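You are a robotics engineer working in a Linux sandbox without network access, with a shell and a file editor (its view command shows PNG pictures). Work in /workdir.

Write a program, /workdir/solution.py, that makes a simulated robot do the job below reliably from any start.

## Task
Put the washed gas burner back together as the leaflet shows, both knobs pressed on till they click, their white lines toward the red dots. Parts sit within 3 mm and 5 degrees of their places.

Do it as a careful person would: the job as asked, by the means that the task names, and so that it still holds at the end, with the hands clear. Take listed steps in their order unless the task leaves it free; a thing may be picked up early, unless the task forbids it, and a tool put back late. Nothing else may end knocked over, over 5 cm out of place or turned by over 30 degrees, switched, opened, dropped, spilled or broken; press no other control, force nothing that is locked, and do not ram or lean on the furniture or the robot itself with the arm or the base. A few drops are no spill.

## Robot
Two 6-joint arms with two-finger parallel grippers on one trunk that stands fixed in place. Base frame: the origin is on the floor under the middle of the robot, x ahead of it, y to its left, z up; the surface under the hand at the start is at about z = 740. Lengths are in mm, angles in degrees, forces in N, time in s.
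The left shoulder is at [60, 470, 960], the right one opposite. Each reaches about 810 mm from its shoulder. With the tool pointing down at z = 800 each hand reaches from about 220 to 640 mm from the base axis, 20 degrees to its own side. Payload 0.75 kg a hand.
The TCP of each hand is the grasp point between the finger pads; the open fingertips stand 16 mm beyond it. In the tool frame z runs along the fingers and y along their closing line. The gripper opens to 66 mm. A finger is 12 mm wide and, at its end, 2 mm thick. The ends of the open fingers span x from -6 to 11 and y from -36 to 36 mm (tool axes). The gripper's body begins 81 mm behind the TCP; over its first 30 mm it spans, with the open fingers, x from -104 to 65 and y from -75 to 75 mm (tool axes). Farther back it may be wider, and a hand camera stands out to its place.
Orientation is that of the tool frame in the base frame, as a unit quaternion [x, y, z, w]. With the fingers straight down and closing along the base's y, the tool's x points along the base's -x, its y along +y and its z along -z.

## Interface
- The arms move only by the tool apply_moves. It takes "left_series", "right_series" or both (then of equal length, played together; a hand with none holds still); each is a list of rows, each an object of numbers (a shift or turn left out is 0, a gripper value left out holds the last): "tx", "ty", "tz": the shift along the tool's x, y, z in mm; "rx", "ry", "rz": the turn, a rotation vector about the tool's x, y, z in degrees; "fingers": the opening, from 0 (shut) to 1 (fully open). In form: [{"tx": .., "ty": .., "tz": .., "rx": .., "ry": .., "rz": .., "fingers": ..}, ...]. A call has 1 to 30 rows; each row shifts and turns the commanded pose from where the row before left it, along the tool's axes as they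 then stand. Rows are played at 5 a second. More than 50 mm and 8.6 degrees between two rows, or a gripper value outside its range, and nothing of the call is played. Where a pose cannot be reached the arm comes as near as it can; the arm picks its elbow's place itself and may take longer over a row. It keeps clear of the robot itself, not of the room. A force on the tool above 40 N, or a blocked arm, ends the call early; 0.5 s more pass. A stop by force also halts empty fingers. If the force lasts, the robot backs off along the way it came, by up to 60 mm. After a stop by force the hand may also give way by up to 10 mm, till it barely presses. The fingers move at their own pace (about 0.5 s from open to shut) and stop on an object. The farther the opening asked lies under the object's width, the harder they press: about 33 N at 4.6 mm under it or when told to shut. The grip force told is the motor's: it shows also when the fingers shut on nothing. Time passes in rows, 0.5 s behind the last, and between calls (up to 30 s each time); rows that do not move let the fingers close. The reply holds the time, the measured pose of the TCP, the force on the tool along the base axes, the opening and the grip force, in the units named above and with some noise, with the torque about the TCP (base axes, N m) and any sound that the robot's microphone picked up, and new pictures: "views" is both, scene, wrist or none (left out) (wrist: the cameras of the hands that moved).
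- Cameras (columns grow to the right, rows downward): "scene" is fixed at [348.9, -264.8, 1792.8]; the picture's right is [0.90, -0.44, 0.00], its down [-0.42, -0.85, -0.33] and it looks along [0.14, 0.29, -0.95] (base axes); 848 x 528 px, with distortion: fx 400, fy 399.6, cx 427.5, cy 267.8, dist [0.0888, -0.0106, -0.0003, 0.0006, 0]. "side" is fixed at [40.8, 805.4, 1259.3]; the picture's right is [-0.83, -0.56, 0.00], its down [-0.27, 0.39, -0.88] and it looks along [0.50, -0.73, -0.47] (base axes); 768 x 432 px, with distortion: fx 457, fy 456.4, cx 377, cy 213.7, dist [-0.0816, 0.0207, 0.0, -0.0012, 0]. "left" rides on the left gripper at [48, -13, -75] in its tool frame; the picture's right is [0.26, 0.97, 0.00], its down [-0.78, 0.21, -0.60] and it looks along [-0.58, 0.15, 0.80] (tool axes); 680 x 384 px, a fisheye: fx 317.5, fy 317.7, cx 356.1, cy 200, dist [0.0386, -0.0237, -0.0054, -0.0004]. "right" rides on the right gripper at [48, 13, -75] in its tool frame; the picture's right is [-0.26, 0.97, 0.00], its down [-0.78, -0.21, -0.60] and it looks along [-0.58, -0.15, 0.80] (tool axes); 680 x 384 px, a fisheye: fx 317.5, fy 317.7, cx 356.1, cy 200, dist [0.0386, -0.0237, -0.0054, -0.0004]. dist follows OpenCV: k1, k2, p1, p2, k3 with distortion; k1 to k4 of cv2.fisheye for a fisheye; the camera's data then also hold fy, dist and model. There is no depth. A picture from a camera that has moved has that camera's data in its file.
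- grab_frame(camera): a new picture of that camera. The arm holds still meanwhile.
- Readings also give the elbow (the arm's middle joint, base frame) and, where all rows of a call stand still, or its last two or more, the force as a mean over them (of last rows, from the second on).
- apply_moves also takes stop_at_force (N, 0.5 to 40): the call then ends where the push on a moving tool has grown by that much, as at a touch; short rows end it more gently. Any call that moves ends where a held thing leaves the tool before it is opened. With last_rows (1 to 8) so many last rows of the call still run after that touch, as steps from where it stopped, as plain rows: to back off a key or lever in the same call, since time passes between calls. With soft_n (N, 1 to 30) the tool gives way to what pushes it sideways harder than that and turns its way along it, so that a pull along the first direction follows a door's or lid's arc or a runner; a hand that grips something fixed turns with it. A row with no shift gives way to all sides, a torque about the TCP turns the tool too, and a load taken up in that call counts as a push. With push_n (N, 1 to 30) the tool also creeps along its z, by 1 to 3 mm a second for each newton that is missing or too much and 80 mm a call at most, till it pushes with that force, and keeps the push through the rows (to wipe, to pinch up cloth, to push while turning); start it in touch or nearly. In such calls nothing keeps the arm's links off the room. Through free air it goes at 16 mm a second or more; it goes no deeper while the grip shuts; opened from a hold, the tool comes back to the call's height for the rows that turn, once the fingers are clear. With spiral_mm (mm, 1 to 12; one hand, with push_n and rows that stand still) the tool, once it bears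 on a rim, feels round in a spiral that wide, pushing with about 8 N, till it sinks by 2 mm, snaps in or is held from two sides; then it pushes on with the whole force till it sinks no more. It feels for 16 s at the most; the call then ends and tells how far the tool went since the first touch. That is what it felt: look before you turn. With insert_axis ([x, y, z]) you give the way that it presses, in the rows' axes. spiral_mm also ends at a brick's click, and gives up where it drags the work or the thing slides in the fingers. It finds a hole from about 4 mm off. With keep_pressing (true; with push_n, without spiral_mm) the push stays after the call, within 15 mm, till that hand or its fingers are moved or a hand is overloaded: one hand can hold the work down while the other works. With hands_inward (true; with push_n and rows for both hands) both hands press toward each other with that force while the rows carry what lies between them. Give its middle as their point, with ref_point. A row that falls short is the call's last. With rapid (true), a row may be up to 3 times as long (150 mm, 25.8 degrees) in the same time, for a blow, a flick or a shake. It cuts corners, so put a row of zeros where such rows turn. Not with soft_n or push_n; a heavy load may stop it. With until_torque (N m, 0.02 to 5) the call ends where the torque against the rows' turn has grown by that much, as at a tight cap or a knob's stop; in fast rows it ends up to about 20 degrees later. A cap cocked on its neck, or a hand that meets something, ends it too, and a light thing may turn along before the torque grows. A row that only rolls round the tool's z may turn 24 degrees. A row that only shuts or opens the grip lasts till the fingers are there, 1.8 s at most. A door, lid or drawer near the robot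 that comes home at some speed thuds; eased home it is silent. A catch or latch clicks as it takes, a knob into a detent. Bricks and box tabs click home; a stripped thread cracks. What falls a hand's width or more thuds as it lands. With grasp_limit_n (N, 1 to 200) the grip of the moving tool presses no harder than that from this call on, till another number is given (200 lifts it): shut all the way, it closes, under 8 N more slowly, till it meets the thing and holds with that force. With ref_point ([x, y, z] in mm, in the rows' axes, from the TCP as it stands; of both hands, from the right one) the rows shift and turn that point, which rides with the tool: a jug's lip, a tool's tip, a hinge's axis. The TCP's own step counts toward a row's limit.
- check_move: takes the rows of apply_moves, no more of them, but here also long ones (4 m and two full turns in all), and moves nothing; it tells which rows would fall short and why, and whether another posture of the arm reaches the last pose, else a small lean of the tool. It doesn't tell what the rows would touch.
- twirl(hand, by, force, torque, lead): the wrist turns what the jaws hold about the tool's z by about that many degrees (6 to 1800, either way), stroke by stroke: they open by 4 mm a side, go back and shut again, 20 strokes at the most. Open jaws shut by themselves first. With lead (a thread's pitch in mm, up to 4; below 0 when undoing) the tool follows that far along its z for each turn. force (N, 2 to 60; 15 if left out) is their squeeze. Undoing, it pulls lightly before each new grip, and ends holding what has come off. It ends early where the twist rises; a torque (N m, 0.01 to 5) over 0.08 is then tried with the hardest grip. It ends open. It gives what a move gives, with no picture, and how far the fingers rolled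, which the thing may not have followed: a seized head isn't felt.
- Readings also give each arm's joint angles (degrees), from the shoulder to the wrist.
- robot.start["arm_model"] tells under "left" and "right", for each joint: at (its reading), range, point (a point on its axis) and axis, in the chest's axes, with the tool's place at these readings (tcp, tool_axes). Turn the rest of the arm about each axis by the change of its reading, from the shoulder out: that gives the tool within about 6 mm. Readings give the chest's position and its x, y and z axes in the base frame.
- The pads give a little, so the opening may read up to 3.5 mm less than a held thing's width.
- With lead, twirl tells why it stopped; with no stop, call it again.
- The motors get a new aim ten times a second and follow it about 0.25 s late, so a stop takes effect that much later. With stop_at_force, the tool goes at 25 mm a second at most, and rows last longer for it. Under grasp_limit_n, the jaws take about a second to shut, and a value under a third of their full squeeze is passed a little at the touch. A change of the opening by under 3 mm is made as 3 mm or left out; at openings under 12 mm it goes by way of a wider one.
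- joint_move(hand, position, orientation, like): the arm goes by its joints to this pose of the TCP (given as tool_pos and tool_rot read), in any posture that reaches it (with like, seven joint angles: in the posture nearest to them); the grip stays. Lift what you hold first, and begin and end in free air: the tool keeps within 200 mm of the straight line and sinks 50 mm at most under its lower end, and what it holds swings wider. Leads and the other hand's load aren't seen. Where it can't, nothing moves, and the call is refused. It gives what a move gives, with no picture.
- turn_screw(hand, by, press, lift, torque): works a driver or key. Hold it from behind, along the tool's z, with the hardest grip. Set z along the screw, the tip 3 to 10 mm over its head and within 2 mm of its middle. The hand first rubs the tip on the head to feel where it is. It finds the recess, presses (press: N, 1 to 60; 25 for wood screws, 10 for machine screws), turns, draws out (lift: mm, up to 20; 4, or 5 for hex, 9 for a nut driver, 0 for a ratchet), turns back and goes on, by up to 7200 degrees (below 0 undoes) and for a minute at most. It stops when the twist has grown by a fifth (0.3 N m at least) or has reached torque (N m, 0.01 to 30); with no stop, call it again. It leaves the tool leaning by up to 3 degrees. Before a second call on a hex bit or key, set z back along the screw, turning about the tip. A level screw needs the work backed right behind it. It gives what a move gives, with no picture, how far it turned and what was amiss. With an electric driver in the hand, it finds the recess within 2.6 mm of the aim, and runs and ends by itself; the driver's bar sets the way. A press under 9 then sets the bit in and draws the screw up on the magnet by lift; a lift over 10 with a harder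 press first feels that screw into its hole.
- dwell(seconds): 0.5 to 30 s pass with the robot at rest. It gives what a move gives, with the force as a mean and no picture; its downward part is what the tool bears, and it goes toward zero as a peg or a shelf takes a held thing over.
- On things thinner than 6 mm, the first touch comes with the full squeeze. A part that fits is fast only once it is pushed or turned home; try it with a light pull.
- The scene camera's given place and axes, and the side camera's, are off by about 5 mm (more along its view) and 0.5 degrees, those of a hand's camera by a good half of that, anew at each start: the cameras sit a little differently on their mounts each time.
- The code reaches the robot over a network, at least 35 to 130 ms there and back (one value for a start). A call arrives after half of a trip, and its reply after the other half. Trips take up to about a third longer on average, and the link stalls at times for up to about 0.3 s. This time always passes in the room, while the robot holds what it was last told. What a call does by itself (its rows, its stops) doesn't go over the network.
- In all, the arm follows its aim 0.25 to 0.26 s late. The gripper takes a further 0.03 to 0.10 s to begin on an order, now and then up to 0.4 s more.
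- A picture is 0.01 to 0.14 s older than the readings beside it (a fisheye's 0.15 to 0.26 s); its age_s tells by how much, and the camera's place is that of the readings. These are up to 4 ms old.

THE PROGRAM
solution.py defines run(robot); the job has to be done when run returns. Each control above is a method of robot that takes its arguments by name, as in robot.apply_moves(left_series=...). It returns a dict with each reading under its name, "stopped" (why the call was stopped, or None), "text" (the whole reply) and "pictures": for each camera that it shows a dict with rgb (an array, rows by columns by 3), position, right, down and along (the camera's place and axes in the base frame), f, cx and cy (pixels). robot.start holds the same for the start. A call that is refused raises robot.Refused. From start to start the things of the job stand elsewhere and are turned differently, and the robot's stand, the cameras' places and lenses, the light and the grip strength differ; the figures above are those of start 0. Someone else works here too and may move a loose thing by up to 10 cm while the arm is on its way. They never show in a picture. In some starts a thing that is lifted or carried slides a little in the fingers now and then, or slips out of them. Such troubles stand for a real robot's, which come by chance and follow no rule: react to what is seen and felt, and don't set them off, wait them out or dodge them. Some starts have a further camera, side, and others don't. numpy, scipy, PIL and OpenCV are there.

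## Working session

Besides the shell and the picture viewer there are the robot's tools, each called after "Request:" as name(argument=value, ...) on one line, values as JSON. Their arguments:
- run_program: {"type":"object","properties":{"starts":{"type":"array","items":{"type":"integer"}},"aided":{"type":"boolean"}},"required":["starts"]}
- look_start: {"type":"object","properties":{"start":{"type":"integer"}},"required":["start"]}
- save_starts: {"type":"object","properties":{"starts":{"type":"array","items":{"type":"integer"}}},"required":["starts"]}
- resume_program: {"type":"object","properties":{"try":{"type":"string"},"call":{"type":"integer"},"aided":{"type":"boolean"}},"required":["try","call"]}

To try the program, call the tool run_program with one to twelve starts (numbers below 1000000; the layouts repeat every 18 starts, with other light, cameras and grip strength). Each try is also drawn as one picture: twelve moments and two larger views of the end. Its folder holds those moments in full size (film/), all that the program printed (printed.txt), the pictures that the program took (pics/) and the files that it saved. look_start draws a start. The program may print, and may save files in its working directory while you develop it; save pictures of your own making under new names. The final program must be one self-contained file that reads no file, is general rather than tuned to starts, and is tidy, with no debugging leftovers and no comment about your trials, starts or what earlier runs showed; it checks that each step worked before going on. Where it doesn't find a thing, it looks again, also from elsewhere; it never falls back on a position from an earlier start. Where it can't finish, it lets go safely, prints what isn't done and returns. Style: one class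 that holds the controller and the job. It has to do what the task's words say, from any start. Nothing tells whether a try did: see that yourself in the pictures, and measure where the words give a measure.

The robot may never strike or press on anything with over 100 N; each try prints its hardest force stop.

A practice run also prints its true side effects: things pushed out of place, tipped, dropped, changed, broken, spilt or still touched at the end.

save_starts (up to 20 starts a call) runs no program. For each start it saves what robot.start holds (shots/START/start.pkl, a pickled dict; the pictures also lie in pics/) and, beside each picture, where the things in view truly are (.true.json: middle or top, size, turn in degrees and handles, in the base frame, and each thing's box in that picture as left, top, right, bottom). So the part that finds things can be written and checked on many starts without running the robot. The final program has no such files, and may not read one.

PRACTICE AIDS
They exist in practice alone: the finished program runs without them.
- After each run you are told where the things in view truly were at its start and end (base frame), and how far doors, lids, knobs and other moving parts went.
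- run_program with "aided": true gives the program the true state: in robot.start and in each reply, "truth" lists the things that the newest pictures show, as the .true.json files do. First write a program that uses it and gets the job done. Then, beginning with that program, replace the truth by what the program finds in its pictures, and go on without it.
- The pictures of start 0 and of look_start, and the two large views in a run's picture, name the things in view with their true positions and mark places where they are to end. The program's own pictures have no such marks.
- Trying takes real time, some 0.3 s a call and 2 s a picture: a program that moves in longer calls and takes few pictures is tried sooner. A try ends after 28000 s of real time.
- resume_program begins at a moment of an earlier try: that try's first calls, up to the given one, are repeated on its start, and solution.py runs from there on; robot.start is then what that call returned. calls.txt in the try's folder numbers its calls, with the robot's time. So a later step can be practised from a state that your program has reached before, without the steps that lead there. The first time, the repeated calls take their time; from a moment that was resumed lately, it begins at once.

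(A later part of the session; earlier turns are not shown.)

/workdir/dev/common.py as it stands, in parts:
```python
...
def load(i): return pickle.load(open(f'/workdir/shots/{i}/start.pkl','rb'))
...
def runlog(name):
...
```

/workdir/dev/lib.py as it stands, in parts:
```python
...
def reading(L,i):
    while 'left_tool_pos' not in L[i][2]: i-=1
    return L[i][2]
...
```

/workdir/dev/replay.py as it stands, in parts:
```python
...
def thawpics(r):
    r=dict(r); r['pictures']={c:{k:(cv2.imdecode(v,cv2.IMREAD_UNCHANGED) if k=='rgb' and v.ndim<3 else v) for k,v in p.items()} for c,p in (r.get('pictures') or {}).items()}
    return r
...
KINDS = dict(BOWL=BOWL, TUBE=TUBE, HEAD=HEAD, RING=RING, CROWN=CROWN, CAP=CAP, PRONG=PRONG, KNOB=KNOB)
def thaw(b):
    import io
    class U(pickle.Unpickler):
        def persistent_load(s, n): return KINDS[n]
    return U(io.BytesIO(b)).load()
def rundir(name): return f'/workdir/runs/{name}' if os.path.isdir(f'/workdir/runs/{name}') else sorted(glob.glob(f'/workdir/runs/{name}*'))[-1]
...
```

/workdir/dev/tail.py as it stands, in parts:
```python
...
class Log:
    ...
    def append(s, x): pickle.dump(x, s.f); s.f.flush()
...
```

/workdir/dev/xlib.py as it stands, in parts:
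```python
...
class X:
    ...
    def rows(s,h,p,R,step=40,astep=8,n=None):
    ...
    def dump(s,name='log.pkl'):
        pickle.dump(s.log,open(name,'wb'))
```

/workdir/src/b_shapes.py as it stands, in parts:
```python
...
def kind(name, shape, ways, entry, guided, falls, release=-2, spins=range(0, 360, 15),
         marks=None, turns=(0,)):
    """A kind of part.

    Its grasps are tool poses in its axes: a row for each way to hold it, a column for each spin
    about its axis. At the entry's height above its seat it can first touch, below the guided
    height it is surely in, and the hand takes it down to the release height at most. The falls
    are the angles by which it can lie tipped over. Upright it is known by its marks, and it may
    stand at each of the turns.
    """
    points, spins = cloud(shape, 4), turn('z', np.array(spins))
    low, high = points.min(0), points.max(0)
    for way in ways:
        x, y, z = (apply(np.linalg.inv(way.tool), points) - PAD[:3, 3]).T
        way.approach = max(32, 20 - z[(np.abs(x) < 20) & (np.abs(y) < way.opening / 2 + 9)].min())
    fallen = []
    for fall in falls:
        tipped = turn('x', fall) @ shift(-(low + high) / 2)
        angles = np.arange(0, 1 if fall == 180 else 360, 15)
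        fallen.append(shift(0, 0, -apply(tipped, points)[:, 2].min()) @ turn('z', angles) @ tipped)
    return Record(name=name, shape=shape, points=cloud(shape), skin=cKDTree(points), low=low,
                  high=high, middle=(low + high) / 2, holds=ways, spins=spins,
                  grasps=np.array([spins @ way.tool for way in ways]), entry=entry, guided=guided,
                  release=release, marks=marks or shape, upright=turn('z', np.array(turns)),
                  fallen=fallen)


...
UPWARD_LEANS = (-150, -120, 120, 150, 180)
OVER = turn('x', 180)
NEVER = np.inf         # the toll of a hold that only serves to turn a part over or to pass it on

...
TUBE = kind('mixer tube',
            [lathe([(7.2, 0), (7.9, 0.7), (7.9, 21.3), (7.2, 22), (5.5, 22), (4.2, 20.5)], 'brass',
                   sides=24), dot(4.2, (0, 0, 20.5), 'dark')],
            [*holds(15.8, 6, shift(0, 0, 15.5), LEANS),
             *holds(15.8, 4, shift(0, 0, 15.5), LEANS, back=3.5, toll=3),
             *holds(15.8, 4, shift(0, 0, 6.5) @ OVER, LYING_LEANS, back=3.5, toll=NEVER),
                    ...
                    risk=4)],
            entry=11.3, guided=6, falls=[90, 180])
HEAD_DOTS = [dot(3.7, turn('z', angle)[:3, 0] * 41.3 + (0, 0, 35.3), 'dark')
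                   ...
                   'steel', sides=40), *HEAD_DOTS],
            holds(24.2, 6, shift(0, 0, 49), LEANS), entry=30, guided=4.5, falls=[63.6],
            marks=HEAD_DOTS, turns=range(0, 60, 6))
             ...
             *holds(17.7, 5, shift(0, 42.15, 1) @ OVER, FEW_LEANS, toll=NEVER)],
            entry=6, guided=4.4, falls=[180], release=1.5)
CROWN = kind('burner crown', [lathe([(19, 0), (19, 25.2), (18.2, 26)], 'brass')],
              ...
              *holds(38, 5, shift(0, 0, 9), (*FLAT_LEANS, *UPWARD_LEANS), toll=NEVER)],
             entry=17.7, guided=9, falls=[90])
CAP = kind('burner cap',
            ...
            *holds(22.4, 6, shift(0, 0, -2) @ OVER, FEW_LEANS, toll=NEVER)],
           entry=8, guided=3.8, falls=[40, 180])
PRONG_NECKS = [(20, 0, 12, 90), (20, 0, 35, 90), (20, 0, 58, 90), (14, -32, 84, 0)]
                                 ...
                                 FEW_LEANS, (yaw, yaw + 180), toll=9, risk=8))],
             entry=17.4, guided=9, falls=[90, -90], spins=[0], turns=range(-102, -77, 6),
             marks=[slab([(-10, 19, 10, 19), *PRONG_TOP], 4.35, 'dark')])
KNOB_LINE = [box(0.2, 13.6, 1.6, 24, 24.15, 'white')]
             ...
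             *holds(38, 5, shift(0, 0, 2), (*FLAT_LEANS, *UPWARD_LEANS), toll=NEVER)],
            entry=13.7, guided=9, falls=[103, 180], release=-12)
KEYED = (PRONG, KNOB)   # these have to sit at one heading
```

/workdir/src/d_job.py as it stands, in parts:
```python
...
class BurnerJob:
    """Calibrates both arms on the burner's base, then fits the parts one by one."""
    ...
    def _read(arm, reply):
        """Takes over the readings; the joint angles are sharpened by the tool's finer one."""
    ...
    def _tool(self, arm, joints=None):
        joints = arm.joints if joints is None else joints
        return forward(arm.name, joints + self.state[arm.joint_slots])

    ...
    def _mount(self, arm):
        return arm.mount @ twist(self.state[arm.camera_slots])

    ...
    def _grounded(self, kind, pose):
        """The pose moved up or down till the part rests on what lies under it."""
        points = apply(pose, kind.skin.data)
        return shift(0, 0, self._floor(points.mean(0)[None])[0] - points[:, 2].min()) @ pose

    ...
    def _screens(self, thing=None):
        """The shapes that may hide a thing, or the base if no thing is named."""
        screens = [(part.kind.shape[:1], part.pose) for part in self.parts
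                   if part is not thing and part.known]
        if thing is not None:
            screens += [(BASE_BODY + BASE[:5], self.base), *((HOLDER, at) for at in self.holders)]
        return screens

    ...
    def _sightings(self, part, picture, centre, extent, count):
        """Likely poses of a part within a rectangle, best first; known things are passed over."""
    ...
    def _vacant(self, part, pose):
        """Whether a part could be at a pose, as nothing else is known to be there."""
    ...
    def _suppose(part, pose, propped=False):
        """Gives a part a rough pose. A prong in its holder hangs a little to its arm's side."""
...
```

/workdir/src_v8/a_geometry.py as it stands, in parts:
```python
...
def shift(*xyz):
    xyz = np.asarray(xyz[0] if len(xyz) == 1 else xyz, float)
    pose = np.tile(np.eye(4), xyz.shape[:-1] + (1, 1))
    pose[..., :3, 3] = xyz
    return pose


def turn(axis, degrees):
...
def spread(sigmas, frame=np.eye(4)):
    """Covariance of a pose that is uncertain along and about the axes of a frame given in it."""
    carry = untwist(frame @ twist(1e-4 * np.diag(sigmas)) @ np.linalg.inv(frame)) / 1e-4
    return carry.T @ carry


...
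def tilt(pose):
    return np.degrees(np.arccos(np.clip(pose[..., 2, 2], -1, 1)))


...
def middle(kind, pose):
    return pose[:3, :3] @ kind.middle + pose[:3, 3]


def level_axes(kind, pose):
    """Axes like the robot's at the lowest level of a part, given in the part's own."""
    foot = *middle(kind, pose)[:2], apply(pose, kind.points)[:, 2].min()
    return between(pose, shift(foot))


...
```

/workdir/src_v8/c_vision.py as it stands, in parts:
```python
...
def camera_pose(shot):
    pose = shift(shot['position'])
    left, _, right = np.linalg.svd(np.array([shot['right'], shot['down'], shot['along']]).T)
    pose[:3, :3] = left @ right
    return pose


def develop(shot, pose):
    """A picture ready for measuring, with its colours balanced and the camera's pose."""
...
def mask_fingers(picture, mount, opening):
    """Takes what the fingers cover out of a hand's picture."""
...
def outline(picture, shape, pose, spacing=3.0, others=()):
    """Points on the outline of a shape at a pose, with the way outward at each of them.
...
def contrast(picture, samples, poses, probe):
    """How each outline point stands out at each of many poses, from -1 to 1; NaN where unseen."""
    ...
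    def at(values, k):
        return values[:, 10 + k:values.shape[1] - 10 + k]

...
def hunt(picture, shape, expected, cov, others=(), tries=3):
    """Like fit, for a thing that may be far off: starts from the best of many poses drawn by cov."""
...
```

View /workdir/v/f.png

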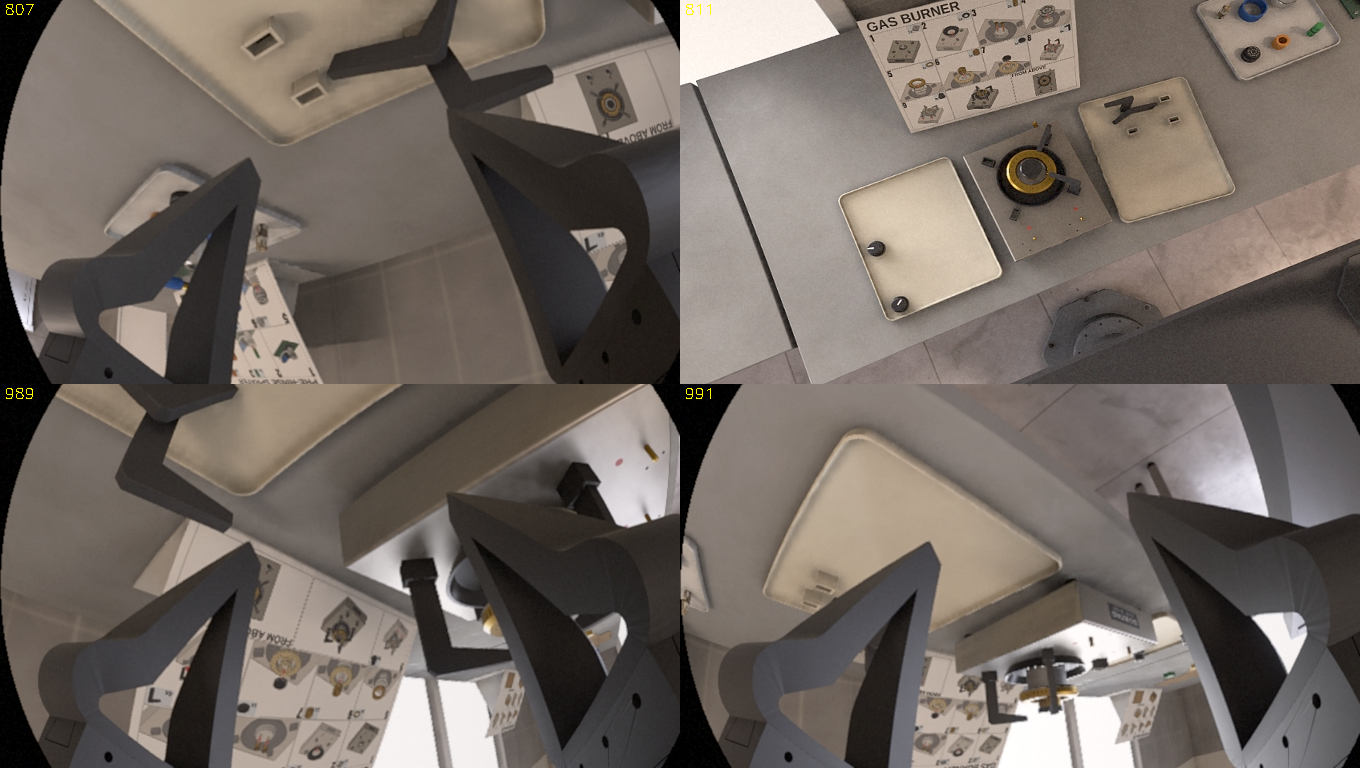

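```bash
cd /workdir; python - <<'E'
p='src/b_shapes.py'; s=open(p).read()
def rep(a,b,cnt=1):
    global s
    assert s.count(a)==cnt,(a,s.count(a))
    s=s.replace(a,b)
rep('''        tipped = turn('x', fall) @ shift(-(low + high) / 2)
        angles = np.arange(0, 1 if fall == 180 else 360, 15)
''','''        tipped = turn(*fall) @ shift(-(low + high) / 2)
        angles = np.arange(0, 1 if fall == UPSIDE_DOWN else 360, 15)
''')
rep("are the angles by which it can lie tipped over.","are the turns by which it can lie tipped over.")
rep("OVER = turn('x', 180)\n","UPSIDE_DOWN = 'x', 180\nOVER = turn(*UPSIDE_DOWN)\n")
rep("falls=[90, 180]","falls=[('x', 90), UPSIDE_DOWN]")
rep("falls=[63.6]","falls=[('x', 63.6)]")
rep("falls=[180]","falls=[UPSIDE_DOWN]")
rep("falls=[90])","falls=[('x', 90)])")
rep("falls=[40, 180]","falls=[('x', 40), UPSIDE_DOWN]")
rep("falls=[90, -90], spins=[0], turns=range(-102, -77, 6),","spins=[0], turns=range(-102, -77, 6),\n             falls=[('x', 90), ('x', -90), ('y', -60.3), ('y', 90), ('y', 183.2)],")
rep("falls=[103, 180]","falls=[('x', 103), UPSIDE_DOWN]")
open(p,'w').write(s)
E
cat > dev/drops.py <<'E'
"""Cases for the finder: (job at the checkpoint before a drop, dropped part, pictures after it, truth)."""
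from replay import *
import re
TRUE={'knob':'gas knob'}
def notes(run): return [(int(l.split()[0]),l[11:].strip()) for l in open(rundir(run)+'/notes.txt') if l[:4].strip().isdigit()]
def picture(J,L,n):
    r=thawpics(L[n][2]); cam=list(r['pictures'])[0]
    if cam=='scene': return develop(r['pictures'][cam],J.scene_fix@camera_pose(r['pictures'][cam]))
    arm=J.arms[cam=='right']; J._read(arm,reading(L,n-1))
    pic=develop(r['pictures'][cam],J._tool(arm)@J._mount(arm)); mask_fingers(pic,J._mount(arm),arm.opening); pic.arm,pic.joints=arm,arm.joints
    return pic
def drops(run,kinds=None):
    L=runlog(run); N=notes(run); C=pickle.load(open(rundir(run)+'/check.pkl','rb'))
    for i,(n,t) in enumerate(N):
        m=re.match(r'TESTDROP (.*?) \[(.*?)\]',t)
        if not m: continue
        name=m.group(1); at=np.array(m.group(2).split(),float)
        kind=[k for k in KINDS.values() if k.name==name][0]
        if kinds and kind not in kinds: continue
        cn,b=max((v for v in C.values() if v[0]<=n),key=lambda v:v[0])
        end=next((k for k,u in N[i+1:] if u.startswith(('MOVE','FAILED','checkpoint'))),len(L))
        def make(b=b,kind=kind,at=at):
            J=BurnerJob.__new__(BurnerJob); J.__dict__.update(thaw(b)); J.flaws=[]
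            for a in J.arms: a.held=None
            part=min((p for p in J.parts if p.kind is kind and p.seat is None),key=lambda p:np.linalg.norm(middle(kind,p.pose)[:2]-at[:2]))
            part.pose=J._grounded(kind,shift(*(at-middle(kind,part.pose)))@part.pose); part.dropped=part.touched=True; part.known=False
            return J,part
        J,part=make()
        calls=[k for k in range(n+1,end+1) if k<len(L) and L[k][2].get('pictures')]
        true=None
        for k in calls:
            T=[t for t in (L[k][2].get('truth') or []) if t['name']==TRUE.get(name,name)]
            T=[t for t in T if all(np.linalg.norm(np.array(t['centre'])-middle(kind,p.pose))>14 or abs(t['tilt']-tilt(p.pose))>20 for p in J.parts if p is not part and p.kind is kind)]
            if T: true=min(T,key=lambda t:np.linalg.norm(np.array(t['centre'])-at)); break
        yield Record(run=run,n=n,kind=kind,at=at,make=make,calls=calls,true=true,L=L)
R20=['020_start%d'%s for s in (1,4,6,8,10,11,13,14,15,16)]
E
dev/x <<'E'
from drops import *
for run in R20:
    for d in drops(run):
        t=d.true
        print(run,d.n,d.kind.name,d.at.round(),len(d.calls),t and (t['centre'],t['tilt'],t['yaw']), t and round(np.linalg.norm(np.array(t['centre'])[:2]-d.at[:2])))
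E
```

```text
020_start1 233 mixer tube [659. 354. 867.] 4 ([485.0, 80.0, 841.0], 180, -40.0) 325
020_start1 603 pan prong [ 505. -240.  891.] 2 ([509.0, -234.0, 749.0], 90, -14.0) 7
020_start1 988 knob [342. 503. 826.] 10 ([311.0, 446.0, 761.0], 101, -123.0) 65
020_start1 1106 knob [334. 430. 825.] 2 ([348.0, 429.0, 761.0], 103, -93.0) 14
020_start4 192 mixer tube [565. 532. 853.] 234 ([743.0, 725.0, 745.0], 90, 90.0) 262
020_start6 215 mixer tube [309. 287. 817.] 2 ([292.0, 255.0, 751.0], 90, -36.0) 36
020_start6 412 burner cap [ 387. -385.  866.] 2 ([370.0, -386.0, 752.0], 0, -167.0) 17
020_start6 808 knob [381. 296. 812.] 2 ([393.0, 281.0, 756.0], 0, -87.0) 19
020_start6 874 knob [315. 362. 825.] 2 ([305.0, 365.0, 756.0], 0, -81.0) 10
020_start8 193 mixer tube [692. 296. 872.] 11 ([792.0, 331.0, 747.0], 90, -65.0) 106
020_start8 318 burner crown [ 436. -340.  854.] 2 ([435.0, -357.0, 757.0], 0, -94.0) 17
020_start8 404 burner cap [ 390. -330.  836.] 2 ([410.0, -343.0, 752.0], 0, -94.0) 24
020_start8 541 pan prong [ 511. -285.  871.] 6 ([533.0, -391.0, 757.0], 106, 167.0) 109
020_start8 702 pan prong [ 572. -278.  841.] 5 ([569.0, -280.0, 790.0], 4, -86.0) 3
020_start8 1003 knob [419. 415. 863.] 3 ([477.0, 324.0, 756.0], 180, 146.0) 108
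020_start8 1126 knob [347. 412. 880.] 119 ([-630.0, 1084.0, 17.0], 103, -69.0) 1186
020_start10 93 drip bowl [512. 229. 817.] 2 ([510.0, 236.0, 752.0], 0, -87.0) 7
020_start10 257 mixer tube [698. 244. 800.] 2 ([711.0, 280.0, 747.0], 90, -106.0) 38
020_start10 483 burner crown [ 356. -379.  807.] 2 ([376.0, -375.0, 757.0], 0, -50.0) 21
020_start10 864 knob [395. 324. 856.] 3 ([427.0, 265.0, 756.0], 180, -35.0) 67
020_start11 512 burner cap [ 463. -261.  809.] 2 ([471.0, -273.0, 752.0], 0, -10.0) 14
020_start11 804 pan prong [ 655. -267.  902.] 167 ([655.0, -233.0, 755.0], 61, -89.0) 34
020_start13 216 mixer tube [552. 337. 874.] 3 ([513.0, 336.0, 751.0], 90, -92.0) 39
020_start13 460 burner cap [ 465. -335.  862.] 2 ([455.0, -317.0, 752.0], 0, -5.0) 21
020_start13 533 pan prong [ 498. -283.  843.] 13 ([558.0, -258.0, 749.0], 90, -85.0) 65
020_start13 657 pan prong [ 574. -402.  901.] 9 ([566.0, -365.0, 758.0], 102, -143.0) 38
020_start13 925 knob [431. 336. 821.] 4 ([352.0, 218.0, 756.0], 0, 6.0) 142
020_start14 193 mixer tube [619. 430. 839.] 2 ([659.0, 442.0, 747.0], 90, 127.0) 42
020_start14 786 pan prong [ 577. -121.  898.] 4 ([469.0, -105.0, 749.0], 90, -28.0) 109
020_start14 891 knob [351. 445. 872.] 4 ([525.0, 376.0, 761.0], 103, -58.0) 187
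020_start15 222 mixer tube [403. 402. 850.] 2 ([398.0, 396.0, 751.0], 90, -78.0) 8
020_start15 358 burner crown [ 439. -306.  856.] 2 ([433.0, -287.0, 757.0], 0, -121.0) 20
020_start15 474 pan prong [ 518. -158.  851.] 5 ([519.0, -161.0, 777.0], 90, -82.0) 3
020_start15 629 pan prong [ 522. -269.  834.] 2 ([506.0, -237.0, 749.0], 90, -112.0) 35
020_start16 209 mixer tube [617. 470. 834.] 4 ([698.0, 426.0, 747.0], 90, 52.0) 93
020_start16 276 burner head [305. 274. 833.] 2 ([324.0, 291.0, 770.0], 0, 68.0) 26
020_start16 373 burner crown [ 399. -295.  860.] 2 ([399.0, -305.0, 757.0], 0, -52.0) 10
020_start16 436 burner cap [ 330. -330.  799.] 2 ([325.0, -327.0, 752.0], 0, 120.0) 6
```

```bash
cd /workdir; cat > dev/t_seek.py <<'E'
from drops import *
import sys
out=[]
for run in R20[int(sys.argv[1])::2]:
    for d in drops(run):
        calls=[k for k in d.calls if 'scene' not in d.L[k][2]['pictures']]
        if len(calls)>8: calls=calls[:4]+calls[4::max(1,len(calls)//8)]
        for k in calls:
            J,part=d.make(); pic=picture(J,d.L,k); kind=d.kind; t0=time.time()
            ray=(pic.pose@turn('x',18))[:3,2]; centre=(pic.pose[:3,3]+ray*(760-pic.pose[2,3])/ray[2])[:2]
            poses=J._sightings(part,pic,centre,(130,130),5); rows=[]
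            for i,(pose,propped) in enumerate(product(poses+[part.pose],range(2))):
                J._suppose(part,pose,propped)
                cov=part.cov+spread([1.5,1.5,0.5,0.2,0.2,1],level_axes(kind,part.pose))
                r=hunt(pic,kind.shape,part.pose,cov,J._screens(part))
                if r.count<10: continue
                S=outline(pic,kind.shape,r.pose,3); V=outline(pic,kind.shape,r.pose,3,J._screens(part))
                grain=np.linalg.norm((r.pose-pic.pose)[:3,3])/317
                c=contrast(pic,V,r.pose[None],2*grain)[0]
                m=middle(kind,r.pose); t=d.true
                ok=bool(t) and np.linalg.norm(m-t['centre'])<14 and (min(abs(tilt(r.pose)-t['tilt']),abs(180-tilt(r.pose)-t['tilt']) if kind is TUBE else 99)<14)
                rows.append(dict(run=run,n=d.n,k=k,kind=kind.name,i=i//2,propped=propped,q=r.quality,count=r.count,total=len(S.points),con=np.nanmean(c),pos=np.nanmean(c[np.isfinite(c)]>0.3),ok=ok,pose=r.pose,vac=J._vacant(part,r.pose),dist=t and np.linalg.norm(m-t['centre'])))
            out+=rows
            print(run,d.n,k,kind.name,'%.0fs'%(time.time()-t0),'ok' if any(r['ok'] for r in rows) else '--',flush=True)
pickle.dump(out,open('/tmp/seek%s.pkl'%sys.argv[1],'wb'))
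E
cd dev; export OMP_NUM_THREADS=1 OPENBLAS_NUM_THREADS=1; (python t_seek.py 0 > /tmp/seek0.txt 2>&1 &) ; python t_seek.py 1 > /tmp/seek1.txt 2>&1; sleep 20; cat /tmp/seek0.txt /tmp/seek1.txt | awk '{k=$1" "$2" "$4" "$5; if (k!=last) printf "\n%s:",k; last=k; printf " %s(%s)", $NF,$(NF-1)}' | sed 's/020_start/s/' | cut -c1-200
```

```text
s1 233 mixer tube: --(6s) --(5s) --(5s)
s1 603 pan prong: ok(14s) ok(12s)
s1 988 knob 5s: ok(5s) ok(5s)
s1 988 knob 3s: --(3s) --(3s) --(3s)
s1 988 knob 2s: --(2s)
s1 988 knob 5s: ok(5s)
s1 988 knob 4s: ok(4s)
s1 1106 knob 5s: ok(5s) ok(5s)
s6 215 mixer tube: ok(5s) ok(4s)
s6 412 burner cap: ok(5s) ok(4s)
s6 808 knob 5s: ok(5s)
s6 808 knob 4s: ok(4s)
s6 874 knob 5s: ok(5s) ok(5s)
s10 93 drip bowl: ok(2s) ok(3s)
s10 257 mixer tube: ok(4s) ok(5s)
s10 483 burner crown: ok(5s) ok(4s)
s10 864 knob 5s: --(5s) ok(5s)
s10 864 knob 4s: ok(4s)
s13 216 mixer tube: ok(5s) ok(5s) ok(5s)
s13 460 burner cap: ok(5s) ok(4s)
s13 533 pan prong: ok(10s) ok(15s) ok(16s) ok(13s) ok(16s) ok(16s) ok(15s) ok(15s) ok(15s) ok(15s) ok(15s) ok(15s)
s13 657 pan prong: ok(10s) --(15s) --(9s) --(12s) --(10s) ok(15s) ok(15s) ok(11s)
s13 925 knob 5s: --(5s) ok(5s)
s13 925 knob 4s: ok(4s)
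s15 222 mixer tube: ok(5s) ok(5s)
s15 358 burner crown: ok(4s) ok(4s)
s15 474 pan prong: ok(11s) ok(15s) ok(11s) ok(11s)
s15 629 pan prong: ok(10s) ok(12s)
s4 192 mixer tube: --(6s) --(4s) --(5s) --(5s) --(4s) --(5s) --(5s) --(5s) --(5s) --(4s) --(5s) --(5s)
s8 193 mixer tube: ok(5s) ok(6s) ok(4s) ok(6s) ok(6s) ok(6s) ok(6s) ok(6s) ok(6s) ok(6s) ok(6s)
s8 318 burner crown: ok(5s) ok(4s)
s8 404 burner cap: ok(5s) ok(4s)
s8 541 pan prong: --(8s) --(10s) --(10s) ok(15s) ok(11s)
s8 702 pan prong: ok(10s) ok(15s) ok(11s) ok(11s)
s8 1003 knob 5s: ok(5s) ok(5s)
s8 1003 knob 4s: ok(4s)
s8 1126 knob 5s: --(5s)
s8 1126 knob 3s: --(3s) --(3s)
s8 1126 knob 2s: --(2s)
s8 1126 knob 3s: --(3s)
s8 1126 knob 5s: --(5s) --(5s)
s8 1126 knob 3s: --(3s)
s8 1126 knob 5s: --(5s)
s8 1126 knob 3s: --(3s)
s8 1126 knob 5s: --(5s) --(5s)
s8 1126 knob 3s: --(3s)
s11 512 burner cap: ok(4s) ok(4s)
s11 804 pan prong: ok(10s) --(11s) --(7s) --(8s) --(11s) --(11s) --(6s) ok(7s) --(10s) ok(11s) --(10s) --(11s) --(10s)
s14 193 mixer tube: ok(5s) ok(4s)
s14 786 pan prong: --(11s) ok(15s) ok(10s)
s14 891 knob 5s: --(5s) --(5s)
s14 891 knob 4s: --(4s)
s16 209 mixer tube: --(5s) ok(5s) ok(4s)
s16 276 burner head: ok(11s) ok(10s)
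s16 373 burner crown: ok(4s) ok(4s)
s16 436 burner cap: ok(5s) ok(4s)
```

```bash
cd /workdir; dev/x <<'E'
R=pickle.load(open('/tmp/seek0.pkl','rb'))+pickle.load(open('/tmp/seek1.pkl','rb'))
import collections
G=collections.defaultdict(list)
for r in R: G[r['run'][4:],r['n'],r['k'],r['kind']].append(r)
def sc(r): return r['q']-0.08*r['propped']
f=lambda r:'%.2f n%3d/%3d c%.2f p%.2f %s%d'%(r['q'],r['count'],r['total'],r['con'],r['pos'],'P' if r['propped'] else '-',r['i']) if r else ' '*31
for key,rs in G.items():
    rs=[r for r in rs if r['vac'] and r['count']>=20]
    a=max([r for r in rs if r['ok']],key=sc,default=None); b=max([r for r in rs if not r['ok']],key=sc,default=None)
    if (b and sc(b)>0.62) or (a and sc(a)<0.75): print(*key,'|',f(a),'|',f(b),b and b['dist'] and round(b['dist']),b and round(float(tilt(b['pose']))))
E
```

```text
start1 233 243 mixer tube |                                 | 0.87 n 52/ 52 c0.92 p0.94 -1 378 90
start1 233 245 mixer tube |                                 | 0.96 n 51/ 51 c1.00 p1.00 -0 379 90
start1 603 606 pan prong | 0.98 n127/127 c0.97 p0.99 P0 | 1.00 n 29/103 c1.00 p1.00 -1 87 90
start1 603 608 pan prong | 0.98 n111/127 c0.98 p1.00 -0 | 1.00 n 28/ 64 c0.95 p0.96 -1 149 90
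start1 988 991 knob | 0.69 n 26/ 64 c0.72 p0.76 -1 | 0.52 n 27/ 64 c0.52 p0.81 -3 8 0
start1 988 996 knob | 0.64 n 69/ 69 c0.68 p0.78 -4 | 1.00 n 77/ 77 c1.00 p1.00 -1 38 0
start1 988 1007 knob |                                 | 0.92 n 36/ 72 c0.99 p1.00 -1 342 104
start1 988 1010 knob |                                 | 0.80 n 20/ 72 c1.00 p1.00 -0 356 103
start1 988 1013 knob |                                 | 0.92 n 37/ 73 c0.96 p0.97 -0 341 103
start1 988 1019 knob | 0.83 n 69/ 70 c0.67 p0.83 P2 | 0.99 n 78/ 78 c0.99 p1.00 -0 38 0
start1 988 1021 knob | 0.64 n 75/ 75 c0.57 p0.73 P0 | 0.62 n 74/ 75 c0.62 p0.76 -3 8 180
start6 215 218 mixer tube | 1.00 n 43/ 43 c1.00 p1.00 -0 | 0.75 n 40/ 40 c0.92 p0.95 P2 11 168
start6 412 415 burner cap | 1.00 n 77/ 77 c1.00 p1.00 -1 | 1.00 n 77/ 77 c1.00 p1.00 P0 6 40
start6 412 417 burner cap | 0.96 n 73/ 73 c0.97 p1.00 -5 | 0.96 n 75/ 75 c0.97 p1.00 P0 8 177
start6 808 812 knob | 1.00 n 80/ 80 c1.00 p1.00 -5 | 1.00 n 76/ 76 c0.97 p1.00 P1 15 169
start6 808 814 knob | 0.99 n 73/ 73 c1.00 p1.00 P0 | 0.73 n 75/ 77 c0.82 p0.79 P2 8 102
start6 874 877 knob | 0.90 n 79/ 79 c0.76 p0.87 -0 | 0.76 n 75/ 75 c0.75 p0.84 P2 11 170
start6 874 879 knob | 0.92 n 74/ 75 c0.75 p0.85 P5 | 0.64 n 78/ 78 c0.64 p0.76 -2 13 102
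start10 257 260 mixer tube | 0.95 n 38/ 38 c0.98 p1.00 -1 | 0.92 n 39/ 39 c0.95 p1.00 P4 16 98
start10 864 867 knob |                                 | 0.98 n 54/ 65 c0.96 p1.00 -0 109 0
start10 864 869 knob | 1.00 n 74/ 74 c1.00 p1.00 -0 | 1.00 n 89/ 90 c1.00 p1.00 P1 19 3
start10 864 871 knob | 0.95 n 74/ 74 c1.00 p1.00 -0 | 0.91 n 65/ 66 c0.88 p0.95 P2 110 1
start13 216 223 mixer tube | 0.73 n 45/ 45 c0.64 p0.73 -0 | 0.00 n 44/ 44 c-0.02 p0.00 -5 39 0
start13 460 463 burner cap | 1.00 n 81/ 81 c1.00 p1.00 -0 | 1.00 n 81/ 81 c1.00 p1.00 P1 5 24
start13 460 465 burner cap | 0.96 n 74/ 74 c0.99 p1.00 -0 | 0.97 n 73/ 73 c1.00 p1.00 P1 7 177
start13 533 537 pan prong | 0.91 n 97/100 c0.98 p1.00 -0 | 0.91 n 43/113 c0.97 p0.98 -4 118 90
start13 533 546 pan prong | 0.94 n131/149 c0.94 p0.99 P0 | 0.85 n 94/144 c0.78 p0.84 -1 45 90
start13 533 548 pan prong | 0.87 n129/127 c0.94 p0.97 -0 | 1.00 n 34/ 82 c1.00 p1.00 -2 87 90
start13 533 550 pan prong | 0.95 n133/148 c0.93 p0.98 P0 | 0.84 n 94/144 c0.80 p0.85 -1 45 90
start13 533 552 pan prong | 0.92 n133/149 c0.92 p0.98 P0 | 0.82 n 95/144 c0.78 p0.85 -1 46 90
start13 533 554 pan prong | 0.95 n132/149 c0.94 p0.99 P0 | 0.83 n 95/146 c0.78 p0.84 -1 46 90
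start13 533 556 pan prong | 0.94 n132/149 c0.93 p0.99 P0 | 0.80 n 95/146 c0.77 p0.85 -1 46 90
start13 533 558 pan prong | 0.95 n132/150 c0.93 p0.98 P0 | 0.83 n 95/146 c0.78 p0.84 -1 46 90
start13 533 560 pan prong | 0.95 n132/149 c0.94 p0.98 P0 | 0.82 n108/147 c0.58 p0.74 -3 46 90
start13 533 562 pan prong | 0.97 n132/149 c0.95 p0.98 P0 | 0.83 n 96/145 c0.78 p0.84 -1 46 90
start13 533 564 pan prong | 0.92 n132/149 c0.94 p0.98 P0 | 0.78 n 96/147 c0.78 p0.84 -1 46 90
start13 657 660 pan prong | 0.84 n 68/132 c0.86 p0.94 P1 | 0.98 n 49/135 c0.98 p1.00 P0 50 89
start13 657 670 pan prong |                                 | 1.00 n 25/ 83 c0.99 p1.00 -0 286 60
start13 657 673 pan prong |                                 | 0.93 n 27/ 93 c0.96 p0.96 P4 338 96
start13 657 675 pan prong |                                 | 0.95 n 38/146 c0.86 p0.95 -1 15 90
start13 657 677 pan prong | 0.89 n101/146 c0.90 p0.96 P0 | 0.67 n 87/ 88 c0.58 p0.64 -1 44 174
start13 925 934 knob | 0.94 n 72/ 72 c0.96 p1.00 -0 | 0.83 n 77/ 77 c0.97 p1.00 P3 16 163
start15 474 478 pan prong | 0.93 n 98/122 c1.00 p1.00 -0 | 0.79 n 95/111 c0.79 p0.80 P2 44 85
start15 474 481 pan prong | 1.00 n 37/ 78 c1.00 p1.00 P2 | 0.64 n 33/ 88 c0.65 p0.71 -1 22 60
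start15 474 486 pan prong | 1.00 n 57/106 c1.00 p1.00 -1 | 1.00 n 23/ 60 c1.00 p1.00 -3 89 60
start15 474 488 pan prong | 1.00 n 53/105 c0.98 p1.00 -1 | 1.00 n 22/ 59 c1.00 p1.00 -3 90 60
start15 629 632 pan prong | 0.95 n101/120 c1.00 p1.00 -0 | 0.82 n 44/102 c0.80 p0.84 P4 76 90
start15 629 634 pan prong | 0.98 n131/135 c0.99 p1.00 P0 | 0.81 n 85/123 c0.83 p0.82 P2 132 63
start4 192 373 mixer tube |                                 | 0.71 n 21/ 46 c0.24 p0.52 P3 504 100
start8 404 407 burner cap | 1.00 n 75/ 75 c1.00 p1.00 -0 | 1.00 n 72/ 72 c1.00 p1.00 -2 7 180
start8 404 409 burner cap | 0.95 n 74/ 74 c1.00 p1.00 -1 | 0.96 n 73/ 75 c1.00 p1.00 P0 8 177
start8 541 544 pan prong |                                 | 1.00 n 22/ 51 c1.00 p1.00 -2 254 90
start8 541 546 pan prong |                                 | 1.00 n 25/ 94 c1.00 p1.00 -4 362 2
start8 541 548 pan prong |                                 | 0.97 n 29/ 84 c1.00 p1.00 -1 384 176
start8 541 554 pan prong | 0.90 n152/152 c0.64 p0.82 P1 | 0.78 n 72/ 99 c0.72 p0.88 P0 136 88
start8 541 556 pan prong | 0.93 n134/133 c0.83 p0.89 P3 | 0.82 n 34/ 73 c0.93 p0.96 -0 152 2
start8 702 705 pan prong | 0.93 n118/126 c0.91 p0.92 -5 | 0.81 n 26/ 99 c0.96 p1.00 -3 127 61
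start8 702 708 pan prong | 0.33 n 27/117 c-0.03 p0.00 -5 | 0.68 n 94/ 93 c0.48 p0.61 -1 58 176
start8 1003 1007 knob | 1.00 n 60/ 60 c1.00 p1.00 -1 | 0.80 n 60/ 61 c0.95 p0.95 P0 2 108
start8 1003 1009 knob | 1.00 n 75/ 75 c1.00 p1.00 -0 | 0.99 n 92/ 92 c1.00 p1.00 P1 17 1
start8 1003 1011 knob | 1.00 n 75/ 75 c1.00 p1.00 -1 | 0.80 n 74/ 74 c0.94 p0.96 P0 2 109
start8 1126 1137 knob |                                 | 1.00 n 33/ 74 c1.00 p1.00 -3 1676 104
start8 1126 1140 knob |                                 | 0.77 n 30/ 67 c0.79 p0.83 P1 1634 93
start8 1126 1145 knob |                                 | 0.97 n 33/ 73 c1.00 p1.00 -1 1676 104
start8 1126 1320 knob |                                 | 0.75 n 51/ 67 c0.79 p0.84 P1 1634 92
start8 1126 1430 knob |                                 | 1.00 n 28/ 73 c0.98 p1.00 -0 1676 104
start11 512 515 burner cap | 0.91 n 74/ 74 c1.00 p1.00 -0 | 0.83 n 70/ 70 c0.78 p0.86 -1 2 180
start11 512 517 burner cap | 0.96 n 74/ 74 c0.98 p1.00 -0 | 0.99 n 73/ 73 c0.98 p1.00 P1 7 177
start11 804 807 pan prong | 0.97 n 87/117 c1.00 p1.00 -0 | 0.76 n 41/120 c0.77 p0.78 P3 61 174
start11 804 815 pan prong |                                 | 1.00 n 22/ 50 c1.00 p1.00 -3 130 177
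start11 804 817 pan prong |                                 | 0.90 n 31/ 73 c0.99 p1.00 -1 257 90
start11 804 864 pan prong |                                 | 0.95 n 65/ 89 c0.78 p0.94 -3 564 176
start11 804 928 pan prong |                                 | 0.95 n 22/ 47 c1.00 p1.00 -1 198 177
start11 804 983 pan prong | 1.00 n 29/ 49 c1.00 p1.00 -2 | 0.88 n 24/ 54 c0.99 p1.00 -1 179 177
start11 804 1096 pan prong | 0.91 n 99/111 c0.99 p1.00 -0 | 1.00 n 28/ 62 c1.00 p1.00 -2 84 89
start11 804 1141 pan prong |                                 | 0.73 n 26/ 74 c0.78 p0.83 -0 443 90
start11 804 1202 pan prong |                                 | 0.90 n 40/ 80 c0.89 p0.90 -0 472 90
start11 804 1248 pan prong |                                 | 1.00 n 38/ 81 c0.99 p1.00 -4 466 61
start14 786 790 pan prong |                                 | 0.96 n 23/124 c0.94 p0.95 P1 64 175
start14 786 797 pan prong | 0.95 n149/149 c0.94 p0.97 P0 | 0.66 n128/146 c0.70 p0.70 -2 47 90
start14 786 799 pan prong | 0.95 n117/117 c0.97 p0.99 -0 | 0.75 n 48/ 83 c0.74 p0.79 P1 189 8
start16 436 439 burner cap | 1.00 n 79/ 79 c1.00 p1.00 -0 | 1.00 n 76/ 76 c1.00 p1.00 -1 4 179
start16 436 441 burner cap | 0.96 n 74/ 74 c0.94 p0.96 -0 | 0.95 n 75/ 74 c0.94 p0.97 P1 7 177
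```

```bash
cd /workdir; n=$(grep "keeps shifting" runs/020_start15/notes.txt | head -1 | awk '{print $1}'); echo $n; dev/c 020_start15 $((n-260)) $((n+3)) | grep -v sought | tail -70 | cut -c1-150
```

```text
1294
1045 2552 creep [-0.04 -0.34 -0.05] stalled 0.00 push -1.50 (12)
1046 2553 closed 19.40 20
1054 2568 held 0.22 0.63 197 [-0.72 -4.36 1.59 -7. 2.15 1.49] opening 19.40
1054 2568 MOVE pan prong _pass right 15.07 142 120.00 q [-33.23 -15.15 115.57 0.08 79.62 -3.2 ]
1056 2573 held 0.65 0.65 192 [-0.13 0.2 0.39 0.11 -0.64 0.02] opening 19.40
1069 2593 creep [-0.28 -0.98 -1.14] stalled 0.00 push 0.80 (9)
1070 2594 closed 8.40 8.70
1078 2612 held 0.38 0.81 32 [ 4.86 -0.04 -2.48 0.19 0.04 0.17] opening 8.40
1078 2612 MOVE pan prong _pass left 8.70 153 38.00 q [ 33.18 -15.01 115.89 -0.22 79.3 3.3 ]
1080 2614 held 0.72 0.72 32 [ 0.01 0.01 -0.01 -0.01 0.03 -0.02] opening 8.40
1098 2640 creep [ 0.16 -0.28 0.79] stalled 0.00 push 0.00 (14)
1099 2642 closed 19.40 20
1107 2657 held 0.15 0.94 195 [-2.51 4.55 2.12 -0.76 2.12 -0.18] opening 19.40
1107 2657 MOVE pan prong _pass right 15.07 142 120.00 q [-33.19 -15.08 115.7 0.01 79.29 -3.6 ]
1109 2659 held 0.90 0.90 197 [-0.09 0.06 -0.02 0.05 0.17 -0.04] opening 19.40
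1122 2678 creep [-0.9 0.33 -0.88] stalled 0.00 push -0.20 (9)
1123 2680 closed 8.40 8.70
1131 2698 held 0.80 0.80 25 [ 0.81 0.13 -0.61 0.01 -0.07 0.04] opening 8.40
1131 2698 MOVE pan prong _pass left 8.70 153 38.00 q [ 33.39 -14.83 115.9 -0.21 79.32 3.1 ]
1133 2700 held 0.80 0.80 25 [ 0.03 -0.01 -0.01 -0.02 -0.01 -0.01] opening 8.40
1151 2726 creep [-0.66 0.81 0.06] stalled 0.00 push -0.70 (14)
1152 2728 closed 19.40 20
1160 2743 held 0.86 0.86 205 [-0.8 0.71 0.77 0.21 0.73 0.39] opening 19.40
1160 2743 MOVE pan prong _put left 3.76 153 38.00 q [-58.34 7.48 99.05 16.69 22.02 72.5 ]
1164 2760 held 0.46 0.78 92 [ 0.1 -4.34 -1.76 -8.19 -0.23 -0.24] opening 19.40
1164 2760 MOVE pan prong _pass right 15.07 142 120.00 q [-33.19 -14.88 115.97 -0.09 79.17 -3.6 ]
1168 2777 held 0.55 0.55 158 [-0.15 -0.06 -0.1 0.04 -0.07 0.28] opening 19.40
1181 2797 creep [-0.52 0.82 -0.84] stalled 0.00 push 0.30 (9)
1182 2799 closed 8.60 8.70
1190 2816 held 0.77 0.77 26 [ 0.32 -0.15 -0.35 -0.01 0. -0.02] opening 8.60
1190 2816 MOVE pan prong _pass left 8.70 153 38.00 q [ 33.6 -14.75 115.93 -0.4 79.7 3.7 ]
1192 2818 held 0.80 0.80 25 [-0. 0.01 -0.03 0.01 0.02 0.01] opening 8.40
1210 2844 creep [-0.7 0.69 0.04] stalled 0.00 push -0.70 (14)
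1211 2846 closed 19.40 20
1219 2861 held 0.26 0.94 198 [-0.97 4.59 0.68 0.21 1.58 0.47] opening 19.40
1219 2861 MOVE pan prong _pass right 15.07 142 120.00 q [-33.08 -15.1 115.97 0.12 79.28 -3.4 ]
1221 2863 held 0.89 0.89 198 [ 0.15 0.09 0.17 0.01 0.37 -0.03] opening 19.40
1234 2883 creep [-1.05 -0.08 -2.34] stalled 0.00 push -0.20 (9)
1235 2884 closed 8.40 8.70
1243 2902 held 0.76 0.76 21 [ 0.36 -0.23 -0.37 -0.04 0. -0.05] opening 8.40
1243 2902 MOVE pan prong _pass left 8.70 153 38.00 q [ 33.32 -14.72 115.29 -0.58 80.01 3.4 ]
1245 2904 held 0.76 0.76 21 [ 0.04 -0.05 0.02 -0.01 -0.01 -0.02] opening 8.40
1263 2930 creep [-1.05 -0.32 -0.68] stalled 0.00 push -1.40 (14)
1264 2931 closed 19.40 20
1272 2946 held 0.27 0.87 192 [-0.91 4.89 0.17 -0.43 1.15 1.48] opening 19.40
1272 2946 MOVE pan prong _put left 3.33 153 38.00 q [-58.38 7.65 98.65 16.7 22.02 73.1 ]
1276 2964 held 0.89 0.89 114 [ 0.11 -0.11 0.02 0.41 0.06 -0.77] opening 19.40
1289 2975 creep [ 1.59 -1.38 4.32] stalled 4.89 push 10.30 (12)
1289 2975 inserted 0 [0. 0.] [-0.03 -2.1 2.32 -0.64 0.09 -0.08] False
1290 2975 held 0.95 0.95 126 [-0.23 -0.25 0.05 -0.14 0.17 -0.06] opening 19.40
1290 2975 sits 2.69 [-0.25 -2.35 2.38] 0.82 -0.14
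1294 2980 placed pan prong 0.64 0.64 77 [-0.34 -0.27 0.01 1.02 -0.58 0.7 ]
1294 2980 sits 0.19 [-0.34 -0.27 0.01] 1.18 0.70
1294 2980 SETBACK the pan prong keeps shifting in the hand
```

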